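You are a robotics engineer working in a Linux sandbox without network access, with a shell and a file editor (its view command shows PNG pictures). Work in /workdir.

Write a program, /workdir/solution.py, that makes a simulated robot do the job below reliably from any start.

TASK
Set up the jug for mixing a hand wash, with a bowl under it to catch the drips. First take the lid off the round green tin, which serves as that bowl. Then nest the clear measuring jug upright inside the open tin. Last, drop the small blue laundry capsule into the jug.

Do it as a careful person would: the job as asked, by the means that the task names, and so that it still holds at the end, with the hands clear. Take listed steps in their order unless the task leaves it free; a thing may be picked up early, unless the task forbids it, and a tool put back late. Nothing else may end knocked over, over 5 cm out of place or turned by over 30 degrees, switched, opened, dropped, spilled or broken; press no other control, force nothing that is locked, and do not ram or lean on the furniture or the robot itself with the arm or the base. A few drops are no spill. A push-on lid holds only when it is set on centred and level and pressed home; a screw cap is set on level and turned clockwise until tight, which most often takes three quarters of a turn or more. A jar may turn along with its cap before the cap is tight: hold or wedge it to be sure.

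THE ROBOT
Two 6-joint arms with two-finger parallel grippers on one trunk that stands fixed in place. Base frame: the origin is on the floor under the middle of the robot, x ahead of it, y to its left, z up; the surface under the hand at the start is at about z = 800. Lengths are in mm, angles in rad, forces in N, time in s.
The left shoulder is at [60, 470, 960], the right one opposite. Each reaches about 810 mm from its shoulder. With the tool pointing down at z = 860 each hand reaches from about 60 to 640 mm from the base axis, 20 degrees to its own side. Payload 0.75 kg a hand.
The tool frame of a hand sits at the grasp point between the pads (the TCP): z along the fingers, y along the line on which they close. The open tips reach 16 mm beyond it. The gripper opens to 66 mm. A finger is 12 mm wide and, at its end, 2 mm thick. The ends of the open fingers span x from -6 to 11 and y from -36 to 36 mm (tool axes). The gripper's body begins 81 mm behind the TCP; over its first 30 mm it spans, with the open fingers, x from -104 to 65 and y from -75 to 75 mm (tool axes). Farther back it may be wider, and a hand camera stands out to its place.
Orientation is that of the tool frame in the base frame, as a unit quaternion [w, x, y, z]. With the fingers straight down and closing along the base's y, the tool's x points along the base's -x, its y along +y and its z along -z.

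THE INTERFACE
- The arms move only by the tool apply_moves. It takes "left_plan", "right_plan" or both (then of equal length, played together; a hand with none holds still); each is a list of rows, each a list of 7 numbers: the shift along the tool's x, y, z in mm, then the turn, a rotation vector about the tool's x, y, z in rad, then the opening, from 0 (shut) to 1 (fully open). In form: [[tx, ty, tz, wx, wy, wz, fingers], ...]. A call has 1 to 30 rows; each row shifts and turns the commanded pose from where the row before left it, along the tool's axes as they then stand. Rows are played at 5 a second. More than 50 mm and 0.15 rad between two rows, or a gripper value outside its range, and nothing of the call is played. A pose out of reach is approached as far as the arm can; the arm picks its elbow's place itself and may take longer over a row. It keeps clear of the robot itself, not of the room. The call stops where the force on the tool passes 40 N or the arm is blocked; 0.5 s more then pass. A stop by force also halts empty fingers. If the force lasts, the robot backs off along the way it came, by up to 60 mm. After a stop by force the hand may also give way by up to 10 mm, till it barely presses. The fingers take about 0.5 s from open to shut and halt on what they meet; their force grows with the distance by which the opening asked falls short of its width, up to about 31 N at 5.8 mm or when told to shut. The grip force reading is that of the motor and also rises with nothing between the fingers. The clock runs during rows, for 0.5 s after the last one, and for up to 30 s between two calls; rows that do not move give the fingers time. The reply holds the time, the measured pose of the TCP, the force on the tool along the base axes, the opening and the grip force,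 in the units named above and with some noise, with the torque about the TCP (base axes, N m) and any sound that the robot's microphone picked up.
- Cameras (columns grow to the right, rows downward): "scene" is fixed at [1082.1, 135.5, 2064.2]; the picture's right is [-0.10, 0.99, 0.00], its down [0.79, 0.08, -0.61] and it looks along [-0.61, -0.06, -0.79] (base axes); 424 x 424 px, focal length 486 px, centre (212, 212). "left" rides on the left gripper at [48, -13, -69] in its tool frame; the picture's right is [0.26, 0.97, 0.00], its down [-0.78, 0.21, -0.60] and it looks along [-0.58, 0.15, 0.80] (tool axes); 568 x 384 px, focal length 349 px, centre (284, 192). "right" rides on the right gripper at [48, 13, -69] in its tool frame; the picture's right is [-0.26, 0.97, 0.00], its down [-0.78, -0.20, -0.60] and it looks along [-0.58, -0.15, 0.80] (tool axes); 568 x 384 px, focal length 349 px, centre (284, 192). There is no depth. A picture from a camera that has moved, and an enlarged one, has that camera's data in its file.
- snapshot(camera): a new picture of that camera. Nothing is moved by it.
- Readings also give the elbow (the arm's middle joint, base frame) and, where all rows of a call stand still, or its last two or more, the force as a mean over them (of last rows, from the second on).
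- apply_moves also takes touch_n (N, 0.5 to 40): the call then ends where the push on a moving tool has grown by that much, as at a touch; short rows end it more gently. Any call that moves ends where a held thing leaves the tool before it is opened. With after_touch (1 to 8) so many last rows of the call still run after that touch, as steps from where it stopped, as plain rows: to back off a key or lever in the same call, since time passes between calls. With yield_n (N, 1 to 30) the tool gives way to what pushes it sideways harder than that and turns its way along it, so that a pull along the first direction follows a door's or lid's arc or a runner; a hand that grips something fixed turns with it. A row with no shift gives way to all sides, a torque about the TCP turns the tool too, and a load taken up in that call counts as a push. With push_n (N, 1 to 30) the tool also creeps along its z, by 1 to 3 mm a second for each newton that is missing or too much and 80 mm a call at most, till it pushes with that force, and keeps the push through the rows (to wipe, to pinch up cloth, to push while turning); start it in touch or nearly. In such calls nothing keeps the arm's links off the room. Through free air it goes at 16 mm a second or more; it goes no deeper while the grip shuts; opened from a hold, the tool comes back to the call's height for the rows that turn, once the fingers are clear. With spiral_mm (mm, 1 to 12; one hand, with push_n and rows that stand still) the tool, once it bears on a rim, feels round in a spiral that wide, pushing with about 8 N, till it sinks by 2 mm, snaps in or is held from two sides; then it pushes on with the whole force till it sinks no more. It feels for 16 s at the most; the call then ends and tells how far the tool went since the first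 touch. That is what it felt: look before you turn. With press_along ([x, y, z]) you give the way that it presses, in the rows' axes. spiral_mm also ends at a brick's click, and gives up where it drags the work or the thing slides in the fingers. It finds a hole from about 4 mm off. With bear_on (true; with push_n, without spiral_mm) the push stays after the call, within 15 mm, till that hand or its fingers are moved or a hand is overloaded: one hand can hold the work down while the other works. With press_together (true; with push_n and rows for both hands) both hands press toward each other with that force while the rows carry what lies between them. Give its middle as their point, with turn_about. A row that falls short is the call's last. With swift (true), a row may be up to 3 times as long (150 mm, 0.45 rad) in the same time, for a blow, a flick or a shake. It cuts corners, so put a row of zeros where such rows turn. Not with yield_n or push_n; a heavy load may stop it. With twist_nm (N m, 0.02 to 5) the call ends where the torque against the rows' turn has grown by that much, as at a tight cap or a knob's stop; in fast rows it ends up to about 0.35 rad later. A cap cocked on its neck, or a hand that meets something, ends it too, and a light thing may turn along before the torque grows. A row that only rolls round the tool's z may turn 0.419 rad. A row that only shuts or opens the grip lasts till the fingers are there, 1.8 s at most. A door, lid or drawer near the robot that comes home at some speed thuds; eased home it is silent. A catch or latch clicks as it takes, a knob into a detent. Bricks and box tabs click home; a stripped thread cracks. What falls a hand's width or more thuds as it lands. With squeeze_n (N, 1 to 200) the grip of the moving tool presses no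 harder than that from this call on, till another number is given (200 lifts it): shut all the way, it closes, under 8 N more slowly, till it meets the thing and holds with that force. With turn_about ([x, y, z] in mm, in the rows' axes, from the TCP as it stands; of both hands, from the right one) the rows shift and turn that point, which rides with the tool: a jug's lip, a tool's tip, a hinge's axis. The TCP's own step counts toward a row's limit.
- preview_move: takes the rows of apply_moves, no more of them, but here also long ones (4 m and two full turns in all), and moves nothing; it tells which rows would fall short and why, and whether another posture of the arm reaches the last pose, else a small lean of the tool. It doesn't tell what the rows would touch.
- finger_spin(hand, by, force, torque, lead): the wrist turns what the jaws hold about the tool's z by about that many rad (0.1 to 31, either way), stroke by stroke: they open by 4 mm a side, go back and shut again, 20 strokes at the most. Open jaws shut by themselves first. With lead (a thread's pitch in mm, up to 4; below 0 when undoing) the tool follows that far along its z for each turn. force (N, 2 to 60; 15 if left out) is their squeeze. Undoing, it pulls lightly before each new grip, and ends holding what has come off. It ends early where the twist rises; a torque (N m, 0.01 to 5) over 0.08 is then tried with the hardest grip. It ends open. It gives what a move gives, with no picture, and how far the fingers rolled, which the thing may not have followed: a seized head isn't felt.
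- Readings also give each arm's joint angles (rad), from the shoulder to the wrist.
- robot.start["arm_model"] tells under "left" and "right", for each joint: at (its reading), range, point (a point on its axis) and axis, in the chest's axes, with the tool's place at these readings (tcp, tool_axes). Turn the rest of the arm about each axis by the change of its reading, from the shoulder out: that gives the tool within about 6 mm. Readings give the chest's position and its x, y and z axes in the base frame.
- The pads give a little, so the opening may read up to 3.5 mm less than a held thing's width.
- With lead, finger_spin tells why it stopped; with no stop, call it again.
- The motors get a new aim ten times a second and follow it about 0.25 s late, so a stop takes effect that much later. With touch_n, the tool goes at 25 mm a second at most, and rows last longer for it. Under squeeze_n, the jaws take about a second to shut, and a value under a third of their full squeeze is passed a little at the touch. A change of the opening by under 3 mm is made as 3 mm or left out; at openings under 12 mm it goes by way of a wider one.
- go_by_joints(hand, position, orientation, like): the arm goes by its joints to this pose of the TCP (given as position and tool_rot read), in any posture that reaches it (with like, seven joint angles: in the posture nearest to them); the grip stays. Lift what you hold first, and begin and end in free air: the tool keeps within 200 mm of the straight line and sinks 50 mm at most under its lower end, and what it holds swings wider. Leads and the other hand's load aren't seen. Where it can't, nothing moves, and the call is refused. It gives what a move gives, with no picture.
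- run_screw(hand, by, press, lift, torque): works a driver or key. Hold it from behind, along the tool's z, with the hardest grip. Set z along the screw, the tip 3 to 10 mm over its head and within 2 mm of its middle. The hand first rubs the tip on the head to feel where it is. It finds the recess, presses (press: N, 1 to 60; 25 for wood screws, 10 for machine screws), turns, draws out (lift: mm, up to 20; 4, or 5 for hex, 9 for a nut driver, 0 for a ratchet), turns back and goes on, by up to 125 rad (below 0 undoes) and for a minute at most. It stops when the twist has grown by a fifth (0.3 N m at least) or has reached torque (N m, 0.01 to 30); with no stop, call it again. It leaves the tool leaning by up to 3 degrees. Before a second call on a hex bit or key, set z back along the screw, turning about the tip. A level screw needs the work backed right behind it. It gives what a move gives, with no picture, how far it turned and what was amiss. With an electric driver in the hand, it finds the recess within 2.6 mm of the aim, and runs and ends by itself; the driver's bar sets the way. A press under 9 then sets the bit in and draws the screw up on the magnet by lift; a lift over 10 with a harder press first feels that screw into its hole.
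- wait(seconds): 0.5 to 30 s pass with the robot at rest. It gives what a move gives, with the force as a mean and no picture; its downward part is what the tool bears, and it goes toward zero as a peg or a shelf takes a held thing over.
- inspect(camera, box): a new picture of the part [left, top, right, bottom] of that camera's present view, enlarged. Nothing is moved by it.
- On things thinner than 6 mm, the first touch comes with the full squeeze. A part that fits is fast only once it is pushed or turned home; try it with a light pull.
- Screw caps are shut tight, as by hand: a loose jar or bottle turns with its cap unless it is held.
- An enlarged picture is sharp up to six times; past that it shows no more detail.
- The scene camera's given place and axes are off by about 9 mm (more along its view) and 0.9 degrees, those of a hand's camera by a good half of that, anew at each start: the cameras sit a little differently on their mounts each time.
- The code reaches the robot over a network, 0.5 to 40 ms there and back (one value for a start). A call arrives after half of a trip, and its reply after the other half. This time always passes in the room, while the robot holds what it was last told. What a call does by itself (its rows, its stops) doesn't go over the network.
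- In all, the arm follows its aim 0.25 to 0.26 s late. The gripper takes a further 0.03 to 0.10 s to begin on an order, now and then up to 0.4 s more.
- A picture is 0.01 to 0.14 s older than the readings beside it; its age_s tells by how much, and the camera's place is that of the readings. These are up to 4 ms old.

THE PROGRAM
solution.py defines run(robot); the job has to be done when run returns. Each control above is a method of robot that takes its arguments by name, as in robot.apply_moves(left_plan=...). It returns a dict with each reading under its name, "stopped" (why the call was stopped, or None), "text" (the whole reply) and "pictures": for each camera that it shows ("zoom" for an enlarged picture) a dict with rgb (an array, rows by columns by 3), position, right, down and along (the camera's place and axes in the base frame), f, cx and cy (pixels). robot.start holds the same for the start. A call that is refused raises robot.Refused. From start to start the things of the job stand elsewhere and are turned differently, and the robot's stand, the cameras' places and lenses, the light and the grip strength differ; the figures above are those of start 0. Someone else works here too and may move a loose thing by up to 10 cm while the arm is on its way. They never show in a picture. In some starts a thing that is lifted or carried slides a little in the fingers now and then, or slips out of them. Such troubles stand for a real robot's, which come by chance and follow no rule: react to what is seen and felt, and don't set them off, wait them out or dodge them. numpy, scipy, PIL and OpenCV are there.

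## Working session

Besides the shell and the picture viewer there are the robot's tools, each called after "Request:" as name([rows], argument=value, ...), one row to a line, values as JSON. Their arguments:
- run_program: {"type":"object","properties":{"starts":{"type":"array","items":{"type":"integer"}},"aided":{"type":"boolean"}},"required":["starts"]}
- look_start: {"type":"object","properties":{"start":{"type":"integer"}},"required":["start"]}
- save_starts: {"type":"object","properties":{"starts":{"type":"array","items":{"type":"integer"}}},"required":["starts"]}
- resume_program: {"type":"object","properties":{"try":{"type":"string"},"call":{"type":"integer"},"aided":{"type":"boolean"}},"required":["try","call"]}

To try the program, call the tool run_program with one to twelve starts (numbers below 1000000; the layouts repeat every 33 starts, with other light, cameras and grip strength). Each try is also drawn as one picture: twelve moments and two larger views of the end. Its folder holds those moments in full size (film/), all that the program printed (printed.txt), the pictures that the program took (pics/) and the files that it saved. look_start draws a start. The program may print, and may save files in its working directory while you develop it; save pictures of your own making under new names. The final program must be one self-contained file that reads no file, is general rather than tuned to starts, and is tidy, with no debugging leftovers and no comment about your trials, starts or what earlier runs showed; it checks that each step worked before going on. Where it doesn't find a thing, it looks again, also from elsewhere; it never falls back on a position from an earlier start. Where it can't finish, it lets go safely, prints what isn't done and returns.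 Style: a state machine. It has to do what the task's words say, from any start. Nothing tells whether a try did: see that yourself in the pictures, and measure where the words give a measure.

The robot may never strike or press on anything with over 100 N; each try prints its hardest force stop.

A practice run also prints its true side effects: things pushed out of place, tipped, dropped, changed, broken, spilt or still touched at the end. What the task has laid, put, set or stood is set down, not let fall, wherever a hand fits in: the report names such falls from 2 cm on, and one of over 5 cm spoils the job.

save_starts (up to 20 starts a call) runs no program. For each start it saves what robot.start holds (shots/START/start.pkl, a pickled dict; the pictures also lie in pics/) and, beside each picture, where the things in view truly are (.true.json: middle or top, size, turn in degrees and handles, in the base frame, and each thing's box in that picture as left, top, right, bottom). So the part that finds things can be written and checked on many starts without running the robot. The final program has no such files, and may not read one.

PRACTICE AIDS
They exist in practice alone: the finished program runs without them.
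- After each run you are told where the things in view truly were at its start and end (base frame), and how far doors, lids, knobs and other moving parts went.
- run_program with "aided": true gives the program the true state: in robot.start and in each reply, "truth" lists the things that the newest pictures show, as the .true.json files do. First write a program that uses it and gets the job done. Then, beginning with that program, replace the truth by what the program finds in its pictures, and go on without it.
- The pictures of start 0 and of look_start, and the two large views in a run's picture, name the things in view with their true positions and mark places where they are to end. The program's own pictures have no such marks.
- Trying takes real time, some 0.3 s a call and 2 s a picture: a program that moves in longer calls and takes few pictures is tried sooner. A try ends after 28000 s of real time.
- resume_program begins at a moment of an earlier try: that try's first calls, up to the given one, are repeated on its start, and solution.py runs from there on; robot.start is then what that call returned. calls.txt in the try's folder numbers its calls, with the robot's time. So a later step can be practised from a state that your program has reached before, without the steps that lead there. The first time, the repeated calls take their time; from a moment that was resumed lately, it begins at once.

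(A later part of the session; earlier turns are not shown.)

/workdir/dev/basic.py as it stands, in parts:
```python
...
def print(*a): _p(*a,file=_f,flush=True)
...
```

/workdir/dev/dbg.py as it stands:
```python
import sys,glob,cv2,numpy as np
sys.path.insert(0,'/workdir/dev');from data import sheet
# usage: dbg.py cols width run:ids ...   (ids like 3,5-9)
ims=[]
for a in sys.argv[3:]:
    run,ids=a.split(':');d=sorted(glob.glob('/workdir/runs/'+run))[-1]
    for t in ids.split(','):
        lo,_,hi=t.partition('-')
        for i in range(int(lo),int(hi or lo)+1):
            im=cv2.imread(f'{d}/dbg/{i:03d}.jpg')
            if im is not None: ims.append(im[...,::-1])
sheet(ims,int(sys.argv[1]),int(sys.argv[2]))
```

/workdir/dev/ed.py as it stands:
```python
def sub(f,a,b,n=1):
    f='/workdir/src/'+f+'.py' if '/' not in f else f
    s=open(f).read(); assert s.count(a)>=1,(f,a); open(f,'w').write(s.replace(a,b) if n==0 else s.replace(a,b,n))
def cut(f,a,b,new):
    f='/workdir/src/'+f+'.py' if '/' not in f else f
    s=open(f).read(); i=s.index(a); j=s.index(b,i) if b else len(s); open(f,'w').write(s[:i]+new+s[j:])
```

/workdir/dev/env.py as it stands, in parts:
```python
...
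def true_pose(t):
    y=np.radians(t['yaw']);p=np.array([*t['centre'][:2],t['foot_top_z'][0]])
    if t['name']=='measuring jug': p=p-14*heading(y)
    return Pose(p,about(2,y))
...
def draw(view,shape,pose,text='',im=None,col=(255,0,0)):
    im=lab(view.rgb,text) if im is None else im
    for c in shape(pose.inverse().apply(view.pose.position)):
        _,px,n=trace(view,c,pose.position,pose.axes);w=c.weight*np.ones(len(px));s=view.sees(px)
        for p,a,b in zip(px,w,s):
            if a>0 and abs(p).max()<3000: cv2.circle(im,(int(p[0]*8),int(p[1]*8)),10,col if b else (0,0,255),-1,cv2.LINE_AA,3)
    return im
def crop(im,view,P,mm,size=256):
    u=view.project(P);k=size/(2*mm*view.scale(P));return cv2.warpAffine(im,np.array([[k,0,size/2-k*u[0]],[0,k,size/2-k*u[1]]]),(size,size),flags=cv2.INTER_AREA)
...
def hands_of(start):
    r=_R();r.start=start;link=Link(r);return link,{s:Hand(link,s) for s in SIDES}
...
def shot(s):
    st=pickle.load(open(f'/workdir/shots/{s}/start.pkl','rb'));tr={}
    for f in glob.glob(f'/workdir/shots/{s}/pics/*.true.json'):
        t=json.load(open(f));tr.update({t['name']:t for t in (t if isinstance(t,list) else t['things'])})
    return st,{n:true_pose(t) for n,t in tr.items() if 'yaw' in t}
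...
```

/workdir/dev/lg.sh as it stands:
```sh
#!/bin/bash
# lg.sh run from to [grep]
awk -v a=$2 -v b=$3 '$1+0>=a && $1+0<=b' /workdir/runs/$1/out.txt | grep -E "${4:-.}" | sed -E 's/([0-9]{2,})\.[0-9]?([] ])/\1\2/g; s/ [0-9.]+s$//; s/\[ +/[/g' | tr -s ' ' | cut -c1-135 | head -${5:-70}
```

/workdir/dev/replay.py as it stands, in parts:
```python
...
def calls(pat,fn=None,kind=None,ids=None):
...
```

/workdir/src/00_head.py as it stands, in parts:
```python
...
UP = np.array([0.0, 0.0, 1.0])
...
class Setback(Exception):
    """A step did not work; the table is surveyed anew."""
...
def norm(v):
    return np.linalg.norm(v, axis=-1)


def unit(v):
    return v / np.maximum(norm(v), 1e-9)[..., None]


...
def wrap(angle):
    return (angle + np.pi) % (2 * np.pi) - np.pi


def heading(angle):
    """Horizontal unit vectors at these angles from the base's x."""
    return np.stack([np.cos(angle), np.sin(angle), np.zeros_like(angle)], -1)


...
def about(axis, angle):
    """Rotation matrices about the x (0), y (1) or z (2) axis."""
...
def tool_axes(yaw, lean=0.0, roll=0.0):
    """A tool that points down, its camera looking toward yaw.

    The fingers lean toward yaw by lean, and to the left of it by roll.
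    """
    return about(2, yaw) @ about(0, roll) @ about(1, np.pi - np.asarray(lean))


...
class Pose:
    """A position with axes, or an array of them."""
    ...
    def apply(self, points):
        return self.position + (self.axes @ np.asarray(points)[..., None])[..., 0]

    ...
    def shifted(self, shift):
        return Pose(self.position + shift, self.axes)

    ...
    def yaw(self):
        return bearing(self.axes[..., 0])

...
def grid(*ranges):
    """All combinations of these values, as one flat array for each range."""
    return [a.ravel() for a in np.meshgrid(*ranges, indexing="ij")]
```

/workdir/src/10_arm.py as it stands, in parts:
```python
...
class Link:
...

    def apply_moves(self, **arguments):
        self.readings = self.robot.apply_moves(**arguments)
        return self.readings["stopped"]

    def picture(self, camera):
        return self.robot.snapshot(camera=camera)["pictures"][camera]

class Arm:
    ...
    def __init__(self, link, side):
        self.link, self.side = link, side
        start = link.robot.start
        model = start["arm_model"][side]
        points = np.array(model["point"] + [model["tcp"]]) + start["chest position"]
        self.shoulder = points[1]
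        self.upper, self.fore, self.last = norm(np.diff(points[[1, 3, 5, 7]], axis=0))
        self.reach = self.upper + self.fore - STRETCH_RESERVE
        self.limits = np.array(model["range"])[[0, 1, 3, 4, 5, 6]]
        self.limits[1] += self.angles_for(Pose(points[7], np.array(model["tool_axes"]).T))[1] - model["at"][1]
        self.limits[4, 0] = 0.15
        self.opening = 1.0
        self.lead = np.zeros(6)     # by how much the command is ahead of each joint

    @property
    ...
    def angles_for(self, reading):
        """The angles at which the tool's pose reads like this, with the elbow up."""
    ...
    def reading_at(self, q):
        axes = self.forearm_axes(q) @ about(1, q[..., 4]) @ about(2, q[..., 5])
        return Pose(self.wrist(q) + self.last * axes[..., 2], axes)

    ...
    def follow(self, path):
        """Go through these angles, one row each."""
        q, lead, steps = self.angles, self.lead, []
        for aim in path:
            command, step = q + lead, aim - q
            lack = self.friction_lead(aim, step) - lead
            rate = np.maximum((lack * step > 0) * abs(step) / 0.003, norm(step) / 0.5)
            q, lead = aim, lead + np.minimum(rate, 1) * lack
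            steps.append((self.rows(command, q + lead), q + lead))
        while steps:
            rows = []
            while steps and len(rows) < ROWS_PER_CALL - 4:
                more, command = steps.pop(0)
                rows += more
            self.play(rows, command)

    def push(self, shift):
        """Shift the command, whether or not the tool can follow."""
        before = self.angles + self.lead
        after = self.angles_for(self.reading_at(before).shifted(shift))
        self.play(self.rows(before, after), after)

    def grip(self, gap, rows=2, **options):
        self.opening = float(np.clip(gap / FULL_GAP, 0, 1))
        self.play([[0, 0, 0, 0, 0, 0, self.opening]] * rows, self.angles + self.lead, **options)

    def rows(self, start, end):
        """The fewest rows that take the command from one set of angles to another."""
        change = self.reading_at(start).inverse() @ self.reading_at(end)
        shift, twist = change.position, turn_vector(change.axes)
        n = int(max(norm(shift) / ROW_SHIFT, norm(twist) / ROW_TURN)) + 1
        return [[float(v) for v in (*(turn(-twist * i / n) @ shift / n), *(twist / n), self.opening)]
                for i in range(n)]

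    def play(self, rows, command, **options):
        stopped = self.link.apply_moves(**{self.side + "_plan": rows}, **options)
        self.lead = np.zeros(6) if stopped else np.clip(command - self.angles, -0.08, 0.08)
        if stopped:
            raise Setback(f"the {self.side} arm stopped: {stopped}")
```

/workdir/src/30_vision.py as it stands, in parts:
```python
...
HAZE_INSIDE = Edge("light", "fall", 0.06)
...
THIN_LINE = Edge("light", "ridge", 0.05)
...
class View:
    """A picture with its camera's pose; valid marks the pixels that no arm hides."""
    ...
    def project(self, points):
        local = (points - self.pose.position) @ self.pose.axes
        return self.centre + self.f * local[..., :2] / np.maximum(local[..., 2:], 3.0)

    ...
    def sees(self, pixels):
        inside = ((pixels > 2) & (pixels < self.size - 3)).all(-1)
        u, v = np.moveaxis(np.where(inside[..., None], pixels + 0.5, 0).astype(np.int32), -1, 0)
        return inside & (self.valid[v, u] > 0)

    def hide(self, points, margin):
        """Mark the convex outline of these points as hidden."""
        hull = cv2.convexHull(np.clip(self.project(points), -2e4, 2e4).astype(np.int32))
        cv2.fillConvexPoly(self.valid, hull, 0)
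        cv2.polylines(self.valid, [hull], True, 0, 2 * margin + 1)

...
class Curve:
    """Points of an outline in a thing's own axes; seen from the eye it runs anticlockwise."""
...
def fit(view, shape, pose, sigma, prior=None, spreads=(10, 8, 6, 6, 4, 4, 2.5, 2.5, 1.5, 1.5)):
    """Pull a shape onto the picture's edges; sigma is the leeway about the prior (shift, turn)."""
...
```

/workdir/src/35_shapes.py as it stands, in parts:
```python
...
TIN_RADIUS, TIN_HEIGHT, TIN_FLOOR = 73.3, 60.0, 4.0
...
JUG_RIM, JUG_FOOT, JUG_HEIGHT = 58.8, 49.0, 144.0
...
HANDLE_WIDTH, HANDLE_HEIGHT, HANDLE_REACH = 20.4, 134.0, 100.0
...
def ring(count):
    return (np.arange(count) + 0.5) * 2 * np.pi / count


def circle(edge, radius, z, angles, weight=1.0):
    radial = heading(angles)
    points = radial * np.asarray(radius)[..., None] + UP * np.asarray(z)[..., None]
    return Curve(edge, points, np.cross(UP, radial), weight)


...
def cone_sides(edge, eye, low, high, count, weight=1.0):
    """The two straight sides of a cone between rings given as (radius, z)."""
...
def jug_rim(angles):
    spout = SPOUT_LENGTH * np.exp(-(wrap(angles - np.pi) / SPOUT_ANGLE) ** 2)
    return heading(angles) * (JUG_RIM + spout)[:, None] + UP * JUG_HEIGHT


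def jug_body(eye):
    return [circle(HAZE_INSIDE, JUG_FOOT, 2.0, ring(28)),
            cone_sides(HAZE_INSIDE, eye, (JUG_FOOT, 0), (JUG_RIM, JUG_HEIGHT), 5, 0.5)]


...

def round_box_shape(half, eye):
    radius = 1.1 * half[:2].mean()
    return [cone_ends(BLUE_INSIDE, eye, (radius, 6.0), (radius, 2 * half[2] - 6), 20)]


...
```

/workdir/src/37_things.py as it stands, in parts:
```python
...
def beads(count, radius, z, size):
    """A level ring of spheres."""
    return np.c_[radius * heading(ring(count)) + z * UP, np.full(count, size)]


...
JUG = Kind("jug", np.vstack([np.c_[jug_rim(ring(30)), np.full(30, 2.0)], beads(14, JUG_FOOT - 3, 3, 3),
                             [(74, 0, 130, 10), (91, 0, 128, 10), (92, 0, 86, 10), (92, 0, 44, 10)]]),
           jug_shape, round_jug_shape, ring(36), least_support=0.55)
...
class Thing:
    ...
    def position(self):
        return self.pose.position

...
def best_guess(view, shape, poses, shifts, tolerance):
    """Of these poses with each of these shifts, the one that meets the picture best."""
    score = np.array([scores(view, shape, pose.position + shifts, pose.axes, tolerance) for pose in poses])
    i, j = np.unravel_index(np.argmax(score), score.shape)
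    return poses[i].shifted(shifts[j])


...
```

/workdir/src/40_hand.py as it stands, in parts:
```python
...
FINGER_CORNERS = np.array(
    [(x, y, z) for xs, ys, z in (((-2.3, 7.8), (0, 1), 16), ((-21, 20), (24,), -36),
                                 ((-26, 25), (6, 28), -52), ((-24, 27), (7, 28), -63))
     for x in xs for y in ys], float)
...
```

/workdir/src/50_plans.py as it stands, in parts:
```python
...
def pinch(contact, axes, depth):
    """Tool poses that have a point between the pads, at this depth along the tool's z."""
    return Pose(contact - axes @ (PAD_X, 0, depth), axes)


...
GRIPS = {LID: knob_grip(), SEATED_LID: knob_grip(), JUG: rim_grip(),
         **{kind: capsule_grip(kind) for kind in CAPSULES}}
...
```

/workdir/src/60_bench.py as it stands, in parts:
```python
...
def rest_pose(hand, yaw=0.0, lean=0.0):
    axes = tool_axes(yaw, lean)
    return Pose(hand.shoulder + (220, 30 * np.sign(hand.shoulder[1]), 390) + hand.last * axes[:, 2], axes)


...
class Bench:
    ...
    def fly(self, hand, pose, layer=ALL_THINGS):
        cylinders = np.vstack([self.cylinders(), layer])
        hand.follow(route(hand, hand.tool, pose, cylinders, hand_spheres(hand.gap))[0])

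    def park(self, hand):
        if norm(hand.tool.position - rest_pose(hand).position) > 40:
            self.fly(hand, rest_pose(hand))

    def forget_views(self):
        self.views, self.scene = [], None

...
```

```bash
cd /workdir/dev && cat > /tmp/e1.py <<'E'
from ed import *
f='10_arm'
sub(f,'''    def apply_moves(self, **arguments):
        self.readings = self.robot.apply_moves(**arguments)
        return self.readings["stopped"]
''','''    def apply_moves(self, **arguments):
        self.readings = self.robot.apply_moves(**arguments)

    def go_by_joints(self, **arguments):
        self.readings = self.robot.go_by_joints(**arguments)
''')
sub(f,'''        self.lead = np.zeros(6)     # by how much the command is ahead of each joint
''','''        self.command = self.angles      # the soft joints trail it
        self.anchored = False           # whether the command is known exactly
''')
sub(f,'q, lead, steps = self.angles, self.lead, []','q, lead, steps = self.angles, self.command - self.angles, []')
sub(f,'''        before = self.angles + self.lead
        after = self.angles_for(self.reading_at(before).shifted(shift))
        self.play(self.rows(before, after), after)
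''','''        command = self.angles_for(self.reading_at(self.command).shifted(shift))
        self.play(self.rows(self.command, command), command)
''')
sub(f,'* rows, self.angles + self.lead, **options)','* rows, self.command, **options)')
cut(f,'    def play(',None,'''    def play(self, rows, command, **options):
        self.link.apply_moves(**{self.side + "_plan": rows}, **options)
        self.arrive(command)

    def anchor(self):
        """Rows only change the command; this tells it outright, so that it is known."""
        pose = self.reading_at(self.command)
        self.link.go_by_joints(hand=self.side, position=pose.position.tolist(),
                               orientation=np.roll(Rotation.from_matrix(pose.axes).as_quat(), 1).tolist(),
                               like=list(self.link.readings[self.side + "_joint angles"]))
        self.anchored = True
        self.arrive(self.command)

    def arrive(self, command):
        self.command = command
        if stopped := self.link.readings["stopped"]:
            self.command, self.anchored = self.angles, False
            raise Setback(f"the {self.side} arm stopped: {stopped}")
''')
sub('60_bench','''            self.fly(hand, rest_pose(hand))
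''','''            self.fly(hand, rest_pose(hand))
        if not hand.anchored:
            hand.anchor()
''')
E
PYTHONPATH=. python3 /tmp/e1.py
cat > /tmp/v.py <<'E'
from env import *
st,P=shot(0);link,H=hands_of(st)
h=H['right'];g=GRIPS[JUG]
pic=st['pictures']['right']
taper=(JUG_RIM-JUG_FOOT)/JUG_HEIGHT
for side in (1,-1):
  for lean in np.linspace(-.8,.3,12):
    az=1.57
    contact=heading(az)*(JUG_RIM-16*taper)+(JUG_HEIGHT-16)*UP
    G=pinch(contact,tool_axes(az-side*np.pi/2,lean,-side*taper),5.)
    v=View(pic,G@h.mount)
    for sign in (1,-1): v.hide(G.apply((FINGER_CORNERS+(0,2,0))*(1,sign,1)),4)
    fr=lambda r,z:v.sees(v.project(beads(40,r,z,0)[:,:3])).mean()
    print(side,'%.1f'%lean,v.project(np.zeros(3)),'foot %.2f rim %.2f tin@100 %.2f tin@45 %.2f'%(fr(49,0),fr(59,144),fr(73,-40),fr(73,15)))
E
PYTHONPATH=. python3 /tmp/v.py
```

```text
Traceback (most recent call last):
  File "/tmp/v.py", line 1, in <module>
    from env import *
  File "/workdir/dev/env.py", line 3, in <module>
    from data import *
  File "/workdir/dev/data.py", line 1, in <module>
    import pickle,glob,numpy as np,cv2
ModuleNotFoundError: No module named 'cv2'
```

```bash
cd /workdir/dev && echo $PYTHONPATH; python3 - < /tmp/v.py
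```

```text
1 -0.8 [244.  226.7] foot 0.00 rim 0.12 tin@100 0.05 tin@45 0.35
1 -0.7 [240.5 206.5] foot 0.20 rim 0.10 tin@100 0.35 tin@45 0.42
1 -0.6 [236.3 186.5] foot 0.33 rim 0.10 tin@100 0.45 tin@45 0.47
1 -0.5 [231.6 166.6] foot 0.45 rim 0.10 tin@100 0.50 tin@45 0.53
1 -0.4 [226.3 146.5] foot 0.55 rim 0.10 tin@100 0.60 tin@45 0.57
1 -0.3 [220.3 126.2] foot 0.65 rim 0.10 tin@100 0.65 tin@45 0.50
1 -0.2 [213.5 105.4] foot 0.70 rim 0.07 tin@100 0.50 tin@45 0.45
1 -0.1 [205.9  84. ] foot 0.65 rim 0.07 tin@100 0.50 tin@45 0.42
1 0.0 [197.3  61.8] foot 0.72 rim 0.10 tin@100 0.55 tin@45 0.45
1 0.1 [187.5  38.6] foot 0.62 rim 0.10 tin@100 0.53 tin@45 0.45
1 0.2 [176.3  14.1] foot 0.53 rim 0.10 tin@100 0.47 tin@45 0.55
1 0.3 [163.6 -12.1] foot 0.45 rim 0.07 tin@100 0.38 tin@45 0.50
-1 -0.8 [399.6 195.3] foot 0.40 rim 0.07 tin@100 0.40 tin@45 0.45
-1 -0.7 [394.5 174. ] foot 0.47 rim 0.07 tin@100 0.45 tin@45 0.50
-1 -0.6 [389.9 152.6] foot 0.55 rim 0.07 tin@100 0.50 tin@45 0.57
-1 -0.5 [385.6 131.1] foot 0.60 rim 0.07 tin@100 0.60 tin@45 0.45
-1 -0.4 [381.5 109.2] foot 0.70 rim 0.07 tin@100 0.53 tin@45 0.40
-1 -0.3 [377.7  86.7] foot 0.65 rim 0.07 tin@100 0.45 tin@45 0.35
-1 -0.2 [374.2  63.4] foot 0.72 rim 0.05 tin@100 0.45 tin@45 0.35
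-1 -0.1 [371.  39.] foot 0.62 rim 0.05 tin@100 0.57 tin@45 0.40
-1 0.0 [367.9  13.3] foot 0.53 rim 0.05 tin@100 0.50 tin@45 0.42
-1 0.1 [365.1 -14.1] foot 0.45 rim 0.07 tin@100 0.42 tin@45 0.47
-1 0.2 [362.6 -43.6] foot 0.35 rim 0.05 tin@100 0.35 tin@45 0.45
-1 0.3 [360.3 -75.9] foot 0.25 rim 0.05 tin@100 0.25 tin@45 0.40
```

```bash
cd /workdir && for r in 012_start0 012_start1 013_start1 013_start16 013_start18 013_start31; do echo $r; dev/lg.sh $r 0 2000 'track_held jug' 9; done
```

```text
012_start0
64 #20 track_held jug0 ok 0.79/0.20 [323 -134 811] tilt 1.3 yaw 135 err [-0.1 1. -0.2]
67 #21 track_held jug0 ok 0.75/0.21 [369 -340 883] tilt 0.7 yaw 139 err [-1.7 -1.7 4.1]
69 #23 track_held jug0 ok 0.73/0.21 [369 -340 838] tilt 2.0 yaw 140 err [-0.7 0.7 -0.3]
70 #25 track_held jug0 ok 0.79/0.21 [367 -343 840] tilt 1.2 yaw 140 err [-1.6 -1.9 2.8]
012_start1
89 #27 track_held jug0 ok 0.86/0.16 [365 89 786] tilt 2.3 yaw -156 err [10 2.7 -24]
92 #28 track_held jug0 ok 0.55/0.16 [455 -141 880] tilt 2.2 yaw -161 err [7.1 4.2 -16]
94 #30 track_held jug0 NO 0.50/0.25 [473 -121 855] tilt 5.9 yaw -161 err [34 14 -37]
96 #32 track_held jug0 ok 0.63/0.17 [450 -128 847] tilt 0.1 yaw -161 err [12 5.2 -14]
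98 #34 track_held jug0 ok 0.59/0.17 [455 -131 842] tilt 0.5 yaw -162 err [13 6.2 -15]
99 #36 track_held jug0 NO 0.46/0.34 [488 -104 812] tilt 12 yaw -163 err [48 33 -44]
013_start1
73 #26 track_held jug0 NO 0.47/0.09 [323 113 812] tilt 2.0 yaw -157 err [14 -10 0.6]
76 #27 track_held jug0 NO 0.39/0.11 [448 -142 871] tilt 1.8 yaw -166 err [8.8 -7.1 2.4]
78 #29 track_held jug0 NO 0.48/0.08 [439 -139 875] tilt 4.6 yaw -166 err [2.2 -10 2.2]
80 #31 track_held jug0 NO 0.56/0.08 [439 -137 840] tilt 2.7 yaw -166 err [7.5 -10 1.7]
82 #33 track_held jug0 NO 0.41/0.08 [445 -141 840] tilt 2.4 yaw -165 err [9.1 -11 1.2]
83 #35 track_held jug0 NO 0.52/0.08 [447 -141 840] tilt 2.2 yaw -165 err [9.2 -11 1.7]
013_start16
73 #24 track_held jug0 NO 0.44/0.26 [363 223 814] tilt 3.0 yaw -114 err [2.5 -5.6 1.1]
76 #25 track_held jug0 NO 0.48/0.26 [421 159 878] tilt 3.2 yaw -115 err [3.1 -6. 1.8]
119 #42 track_held jug0 NO 0.49/0.10 [420 166 807] tilt 2.8 yaw -109 err [4.5 7.5 11]
122 #43 track_held jug0 NO 0.68/0.15 [406 -105 877] tilt 15 yaw -59 err [-8.4 12 32]
125 #46 track_held jug0 NO 0.70/0.15 [422 197 823] tilt 13 yaw -109 err [7. 13 28]
159 #59 track_held jug0 NO 0.51/0.25 [411 198 821] tilt 1.7 yaw -97 err [-2.4 -3.2 5.3]
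162 #60 track_held jug0 NO 0.37/0.24 [411 170 874] tilt 5.3 yaw -99 err [-4.7 0.3 19]
210 #81 track_held jug0 NO 0.21/0.10 [407 176 815] tilt 15 yaw -77 err [8.8 20 37]
213 #82 track_held jug0 NO 0.61/0.14 [412 -175 869] tilt 14 yaw -36 err [-7.1 10 33]
013_start18
100 #39 track_held jug0 ok 0.74/0.19 [459 104 823 ] tilt 7.6 yaw -155 err [-7.7 -11 16 ]
103 #40 track_held jug0 NO 0.45/0.19 [425 -148 875] tilt 3.9 yaw -105 err [1.5 -7.7 7.9]
105 #42 track_held jug0 NO 0.45/0.20 [423 -147 870] tilt 0.5 yaw -105 err [1.2 -4.6 2.5]
109 #44 track_held jug0 ok 0.72/0.20 [468 117 826] tilt 1.0 yaw -152 err [0.2 -5.9 7.6]
184 #76 track_held jug0 NO 0.19/0.09 [464 110 804] tilt 0.6 yaw -153 err [4.7 -3.1 5.8]
187 #77 track_held jug0 NO 0.27/0.09 [419 -156 874] tilt 0.3 yaw -116 err [3.4 -0.9 13]
190 #80 track_held jug0 NO 0.17/0.09 [457 115 816] tilt 0.7 yaw -153 err [4.2 -5.5 6.5]
251 #106 track_held jug0 NO 0.44/0.25 [447 189 827] tilt 2.6 yaw -160 err [-5. -3.4 8.2]
254 #107 track_held jug0 NO 0.36/0.25 [454 59 869] tilt 0.3 yaw -153 err [-5. 0.1 4.1]
013_start31
73 #28 track_held jug0 NO 0.62/0.12 [430 91 817] tilt 0.6 yaw -16 err [-3.1 -6. 4.8]
76 #29 track_held jug0 NO 0.67/0.12 [354 -109 874] tilt 1.1 yaw -85 err [-6.9 -1.8 1.8]
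78 #31 track_held jug0 NO 0.57/0.12 [358 -111 873] tilt 0.3 yaw -86 err [-5.7 -1. 0.5]
80 #33 track_held jug0 NO 0.73/0.12 [358 -111 840] tilt 0.6 yaw -86 err [-6.3 -1. 0.9]
81 #35 track_held jug0 NO 0.73/0.12 [358 -110 840] tilt 0.7 yaw -85 err [-6.4 -1.5 1.2]
```

```bash
cd /workdir && python3 dev/dbg.py 3 480 '012_start0:21' '012_start1:27,30' '013_start16:24,43,59' '013_start18:39,106' '013_start31:29' && grep -n "anchor" src/*.py
```

```text
src/10_arm.py:49:        self.anchored = False           # whether the command is known exactly
src/10_arm.py:152:    def anchor(self):
src/10_arm.py:158:        self.anchored = True
src/10_arm.py:164:            self.command, self.anchored = self.angles, False
src/60_bench.py:68:        if not hand.anchored:
src/60_bench.py:69:            hand.anchor()
```

View /workdir/v/a.png

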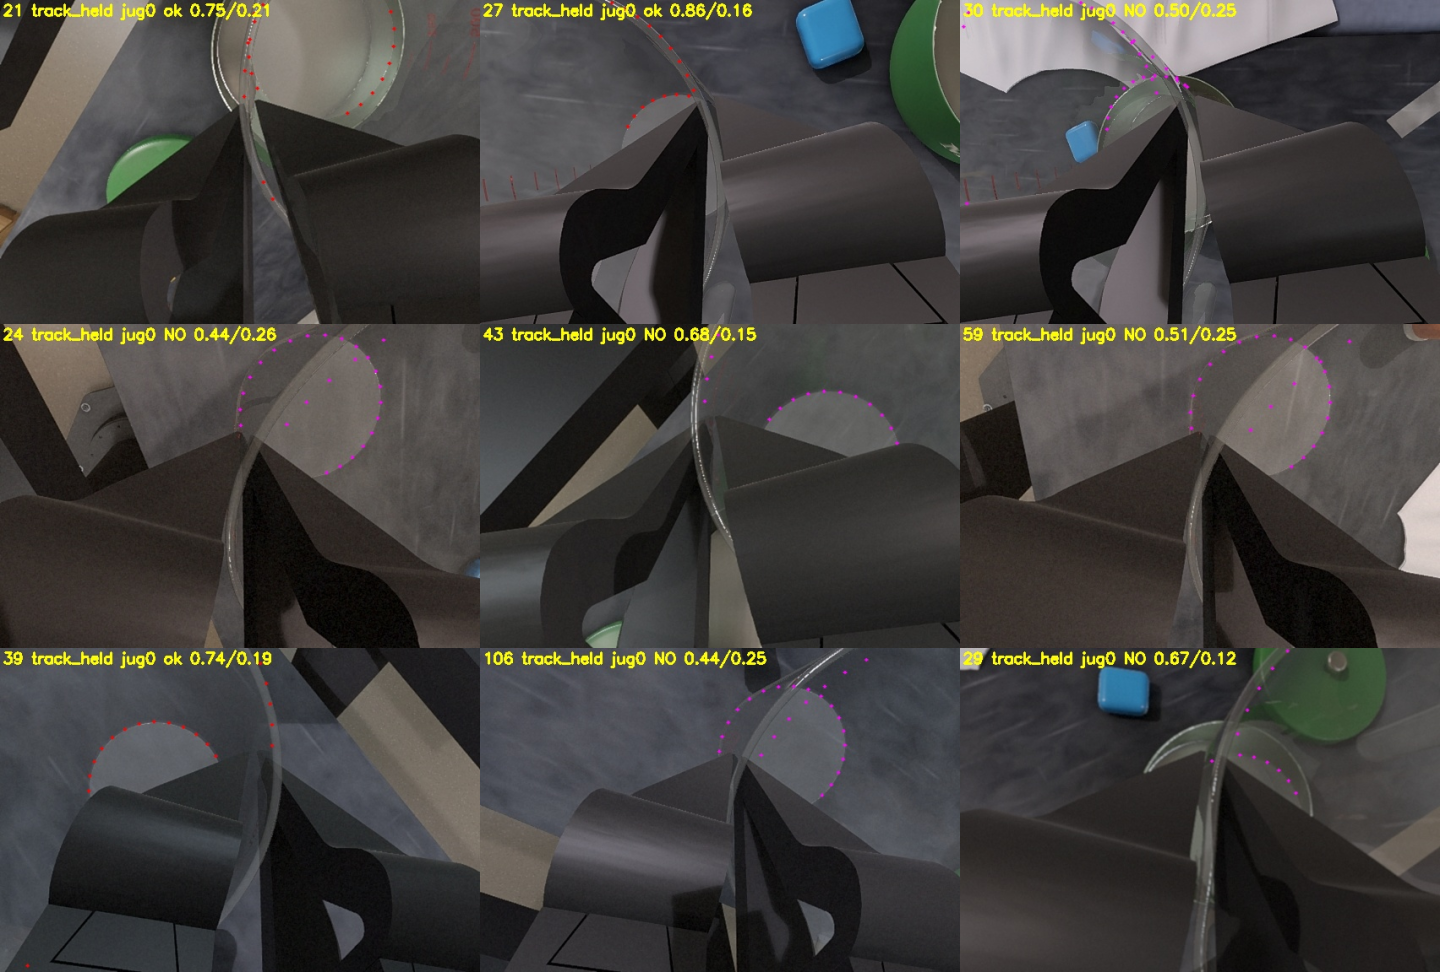

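```bash
cd /workdir/dev && cat > /tmp/e2.py <<'E'
from ed import *
f='35_shapes'
cut(f,'def jug_body(eye):','def round_box_shape','''def jug_foot_shape(eye, count=56):
    return [circle(HAZE_INSIDE, JUG_FOOT, 2.0, ring(count))]


def jug_body(eye):
    return jug_foot_shape(eye, 28) + [cone_sides(HAZE_INSIDE, eye, (JUG_FOOT, 0), (JUG_RIM, JUG_HEIGHT), 5, 0.5)]


def jug_top_shape(eye):
    """The jug's rim and the top of its handle."""
    rim = jug_rim(ring(64))
    side = np.repeat([1.0, -1.0], 4)
    handle = np.c_[np.tile([64, 71, 78, 85], 2), side * HANDLE_WIDTH / 2, np.full(8, HANDLE_HEIGHT)]
    return [Curve(THIN_LINE, rim, unit(jug_rim(ring(64) + 0.01) - rim)),
            Curve(HAZE_INSIDE, handle, side[:, None] * (-1.0, 0, 0))]


def round_jug_shape(eye):
    """The jug without what tells its yaw."""
    return [circle(THIN_LINE, JUG_RIM, JUG_HEIGHT, ring(56))] + jug_body(eye)


def jug_shape(eye):
    return jug_top_shape(eye) + jug_body(eye)


''')
E
python3 - < /tmp/e2.py
cat > t_nested.py <<'E'
from replay import *
import sys
ims=[]
def locate_nested(view,tin,shape=jug_top_shape):
    ticks=np.arange(-22,23,2.)
    shifts=np.stack(grid(ticks,ticks,0.),-1); shifts=shifts[norm(shifts)<23]
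    poses=[tin@Pose(TIN_FLOOR*UP,about(2,y)) for y in JUG.yaws]
    return fit(view,shape,best_guess(view,shape,poses,shifts,1),[10,10,1,.01,.01,.3])
for id,v,fn,a,e in calls(sys.argv[1],'locate','tin'):
    s=fn(v,*a)
    if not s: print(id,'no tin'); continue
    J=true_pose(e['truth']['measuring jug']);T=true_pose(e['truth']['mending tin'])
    n=locate_nested(v,s.pose); d=J.position-T.position
    print(id,'%.2f'%s.support,'sl %.1f'%np.arccos(unit(v.pose.position-T.position)[2]),'| %.2f/%.2f'%(n.support,n.seen),*((n.pose.position-s.pose.position-d,'dyaw %.0f'%np.degrees(wrap(n.pose.yaw-J.yaw))) if norm(d)<40 else ('absent',)))
    if norm(d)<40: ims.append(crop(draw(v,jug_top_shape,n.pose),v,n.pose.position+70*UP,130,340))
cv2.imwrite('/workdir/v/a.png',np.vstack([np.hstack((ims[i:i+4]+[ims[0]*0]*4)[:4]) for i in range(0,min(len(ims),12),4)])[...,::-1])
E
python3 t_nested.py '01[23]*'
```

```text
012_start0:13 0.79 sl 0.4 | 0.19/0.71 absent
012_start0:28 0.80 sl 0.4 | 0.87/0.81 [1.3 0.8 2.9] dyaw 1
012_start0:40 0.79 sl 0.4 | 0.64/1.00 [2.2 2.4 1.5] dyaw -72
012_start0:58 0.78 sl 0.4 | 0.72/0.99 [1.6 2.4 1.9] dyaw -12
012_start0:76 0.78 sl 0.4 | 0.74/0.99 [1.7 2.6 1.7] dyaw -11
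012_start0:94 0.78 sl 0.4 | 0.93/0.97 [0.7 0.8 2.9] dyaw 2
012_start0:112 0.78 sl 0.4 | 0.74/0.99 [1.5 2.7 1.8] dyaw -11
012_start0:130 0.79 sl 0.4 | 0.65/1.00 [2.5 2.7 1. ] dyaw -72
012_start0:148 0.80 sl 0.4 | 0.73/0.99 [1.8 2.4 1.9] dyaw -11
012_start0:166 0.79 sl 0.4 | 0.93/0.97 [0.5 0.8 2.9] dyaw 3
012_start0:184 0.79 sl 0.4 | 0.73/0.99 [1.4 2.7 2.1] dyaw -11
012_start0:202 0.79 sl 0.4 | 0.91/0.97 [0.7 1.1 2.7] dyaw 3
012_start0:220 0.78 sl 0.4 | 0.73/0.97 [1.4 2.6 2. ] dyaw -11
012_start0:238 0.80 sl 0.4 | 0.93/0.97 [0.6 0.9 2.9] dyaw 3
012_start0:256 0.79 sl 0.4 | 0.92/0.97 [0.3 1.  3. ] dyaw 3
012_start0:274 0.78 sl 0.4 | 0.92/0.97 [0.5 0.9 3. ] dyaw 3
012_start1:13 0.80 sl 0.4 | 0.23/0.86 absent
012_start1:19 0.81 sl 0.4 | 0.16/0.93 absent
012_start1:39 0.79 sl 0.4 | 0.71/0.74 [1.7 3.1 2.2] dyaw -2
012_start1:50 0.78 sl 0.4 | 0.41/0.89 [1.5 2.6 1.1] dyaw 50
012_start1:67 0.79 sl 0.4 | 0.43/0.94 [0.6 2.1 1.5] dyaw 67
012_start1:78 0.79 sl 0.4 | 0.56/1.00 [0.9 3.  2.3] dyaw -2
012_start1:91 0.81 sl 0.4 | 0.45/0.96 [0.5 2.1 1.7] dyaw 58
012_start1:101 0.79 sl 0.4 | 0.56/1.00 [0.8 3.  2.4] dyaw -2
012_start1:112 0.79 sl 0.4 | 0.58/1.00 [0.9 3.2 2.6] dyaw -2
012_start1:124 0.80 sl 0.4 | 0.56/1.00 [0.8 3.5 2.1] dyaw -1
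012_start1:144 0.77 sl 0.4 | 0.58/1.00 [0.8 3.1 2.3] dyaw -1
012_start1:159 0.80 sl 0.4 | 0.57/1.00 [0.5 3.2 2.3] dyaw -1
012_start1:178 0.79 sl 0.4 | 0.56/1.00 [1.  3.3 2.1] dyaw -1
012_start1:190 0.79 sl 0.4 | 0.55/1.00 [-0.2  2.6  2.1] dyaw -1
012_start1:206 0.80 sl 0.4 | 0.56/1.00 [0.  2.6 2.3] dyaw -1
013_start1:15 0.81 sl 0.4 | 0.14/0.88 absent
013_start1:38 0.79 sl 0.4 | 0.71/0.65 [0.7 1.8 2. ] dyaw -137
013_start1:58 0.81 sl 0.4 | 0.39/0.83 [1.6 2.6 1.3] dyaw 57
013_start1:77 0.80 sl 0.4 | 0.39/0.82 [0.3 4.1 1.3] dyaw -77
013_start1:99 0.79 sl 0.4 | 0.47/0.86 [0.2 3.9 1.6] dyaw -67
013_start16:15 0.81 sl 0.5 | 0.16/0.72 absent
013_start16:28 0.81 sl 0.5 | 0.26/0.85 absent
013_start16:49 0.80 sl 0.3 | 0.25/0.57 absent
013_start16:63 0.80 sl 0.5 | 0.18/1.00 absent
013_start16:88 0.85 sl 0.4 | 0.25/0.69 absent
013_start16:89 0.81 sl 0.4 | 0.11/0.68 absent
013_start16:105 0.79 sl 0.5 | 0.16/0.86 absent
013_start16:127 0.91 sl 0.4 | 0.33/0.18 absent
013_start16:128 0.82 sl 0.4 | 0.20/0.49 absent
013_start16:143 0.82 sl 0.5 | 0.34/0.71 absent
013_start18:19 0.78 sl 0.5 | 0.16/0.69 absent
013_start18:30 0.79 sl 0.5 | 0.12/1.00 absent
013_start18:47 0.79 sl 0.5 | 0.25/0.79 absent
013_start18:63 0.78 sl 0.5 | 0.12/0.75 absent
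013_start18:83 0.78 sl 0.5 | 0.16/0.72 absent
013_start18:91 0.80 sl 0.5 | 0.21/0.85 absent
013_start18:110 0.78 sl 0.5 | 0.19/0.75 absent
013_start18:140 0.75 sl 0.5 | 0.80/0.78 [1.1 5.1 1.7] dyaw -1
013_start18:147 0.73 sl 0.5 | 0.89/0.69 [0.5 3.3 2.5] dyaw -1
013_start18:155 0.75 sl 0.5 | 0.73/0.74 [3.8 2.1 2.4] dyaw -0
013_start18:170 0.75 sl 0.5 | 0.77/0.76 [2.3 0.8 2.3] dyaw -0
013_start18:177 0.76 sl 0.5 | 0.71/0.81 [2.7 0.2 2.4] dyaw 17
013_start31:17 0.80 sl 0.5 | 0.13/0.85 absent
013_start31:38 0.78 sl 0.5 | 0.78/1.00 [-0.5  0.6  2.4] dyaw 1
013_start31:46 0.79 sl 0.5 | 0.67/0.72 [2.3 0.9 1.4] dyaw 1
013_start31:64 0.78 sl 0.5 | 0.69/0.69 [2.4 0.8 1.3] dyaw 1
013_start31:81 0.79 sl 0.5 | 0.70/0.69 [2.5 0.8 1.3] dyaw 1
013_start31:99 0.78 sl 0.5 | 0.70/0.69 [2.4 1.  1.3] dyaw 1
```

View /workdir/v/a.png

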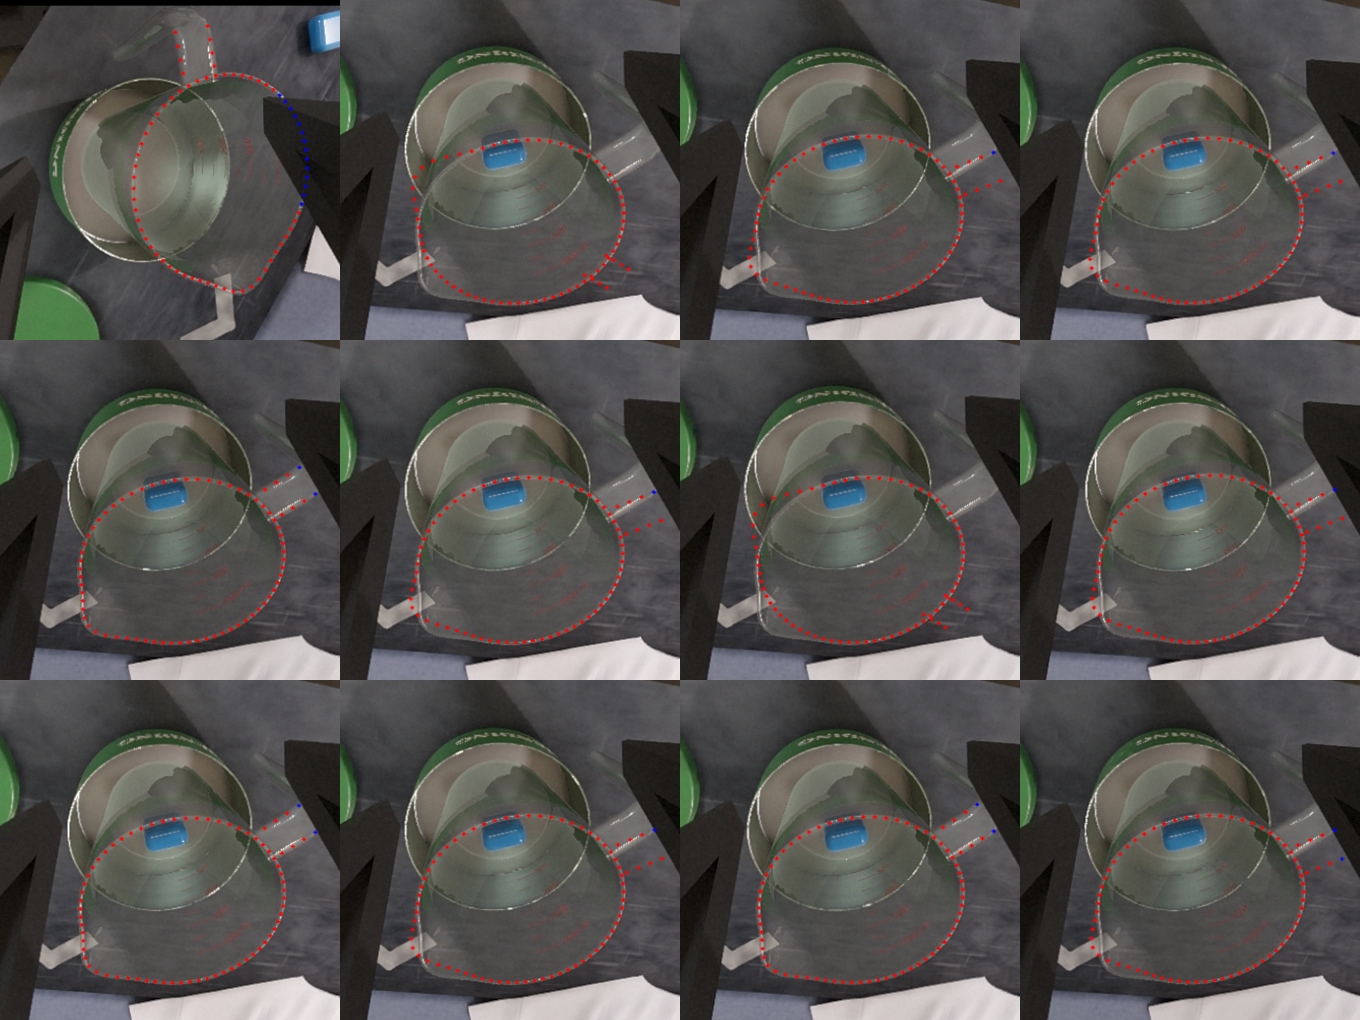

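```bash
cd /workdir/dev && cat > t_nested.py <<'E'
from replay import *
import sys
ims=[]
def locate_nested(view,tin,shape=jug_top_shape):
    ticks=np.arange(-22,23,2.)
    shifts=np.stack(grid(ticks,ticks,(0.,3.,6.)),-1); shifts=shifts[norm(shifts)<23]
    poses=[tin@Pose(TIN_FLOOR*UP,about(2,y)) for y in JUG.yaws]
    return fit(view,shape,best_guess(view,shape,poses,shifts,1),[10,10,2,.02,.02,.3])
A=[];seen={}
for id,v,fn,a,e in calls(sys.argv[1],'locate','tin'):
    J=true_pose(e['truth']['measuring jug']);T=true_pose(e['truth']['mending tin'])
    key=(id.split(':')[0],*(v.pose.position//25),*(J.position//20))
    if key in seen: continue
    seen[key]=1
    s=fn(v,*a)
    if not s: print(id,'no tin'); continue
    n=locate_nested(v,s.pose); d=J.position-T.position
    if norm(d)<40:
        print(id,'%.2f'%s.support,'| %.2f/%.2f'%(n.support,n.seen),n.pose.position-s.pose.position-d,'dyaw %.0f'%np.degrees(wrap(n.pose.yaw-J.yaw)),'tilt %.1f %.1f'%(np.degrees(s.pose.tilt),np.degrees(n.pose.tilt)))
        ims.append((n.support,crop(lab(v.rgb,''),v,n.pose.position+90*UP,120,460),crop(draw(v,jug_top_shape,n.pose),v,n.pose.position+90*UP,120,460)))
    else: A.append(n.support)
print('absent',np.sort(A)[-5:]*100)
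ims.sort(key=lambda x:x[0])
cv2.imwrite('/workdir/v/a.png',np.hstack([np.vstack(x[1:]) for x in ims[:6:2]])[...,::-1])
E
python3 t_nested.py '01[23]*'
```

```text
012_start0:28 0.80 | 0.88/0.81 [0.2 1.3 3.4] dyaw 2 tilt 0.6 1.1
012_start0:58 0.78 | 0.92/0.97 [-0.   0.4  3.2] dyaw 2 tilt 0.7 0.6
012_start1:39 0.79 | 0.71/0.74 [1.4 2.9 2.7] dyaw -2 tilt 0.8 0.9
012_start1:50 0.78 | 0.48/0.86 [1.6 3.1 2.3] dyaw -2 tilt 1.0 1.0
013_start1:38 0.79 | 0.68/0.72 [-0.1  1.5  2.5] dyaw -22 tilt 0.5 0.6
013_start1:58 0.81 | 0.50/0.81 [1.6 0.5 4. ] dyaw -1 tilt 1.2 1.4
013_start1:77 0.80 | 0.49/0.81 [-0.3  1.7  3.2] dyaw -23 tilt 0.5 0.5
013_start18:140 0.75 | 0.82/0.76 [0.2 2.4 3.3] dyaw -1 tilt 0.4 0.5
013_start18:147 0.73 | 0.92/0.71 [0.6 1.  4. ] dyaw -1 tilt 0.4 0.1
013_start31:38 0.78 | 0.78/1.00 [-0.6 -0.1  2.7] dyaw 0 tilt 0.5 0.5
absent [25.2 26.2 29.3 29.8 32.3]
```

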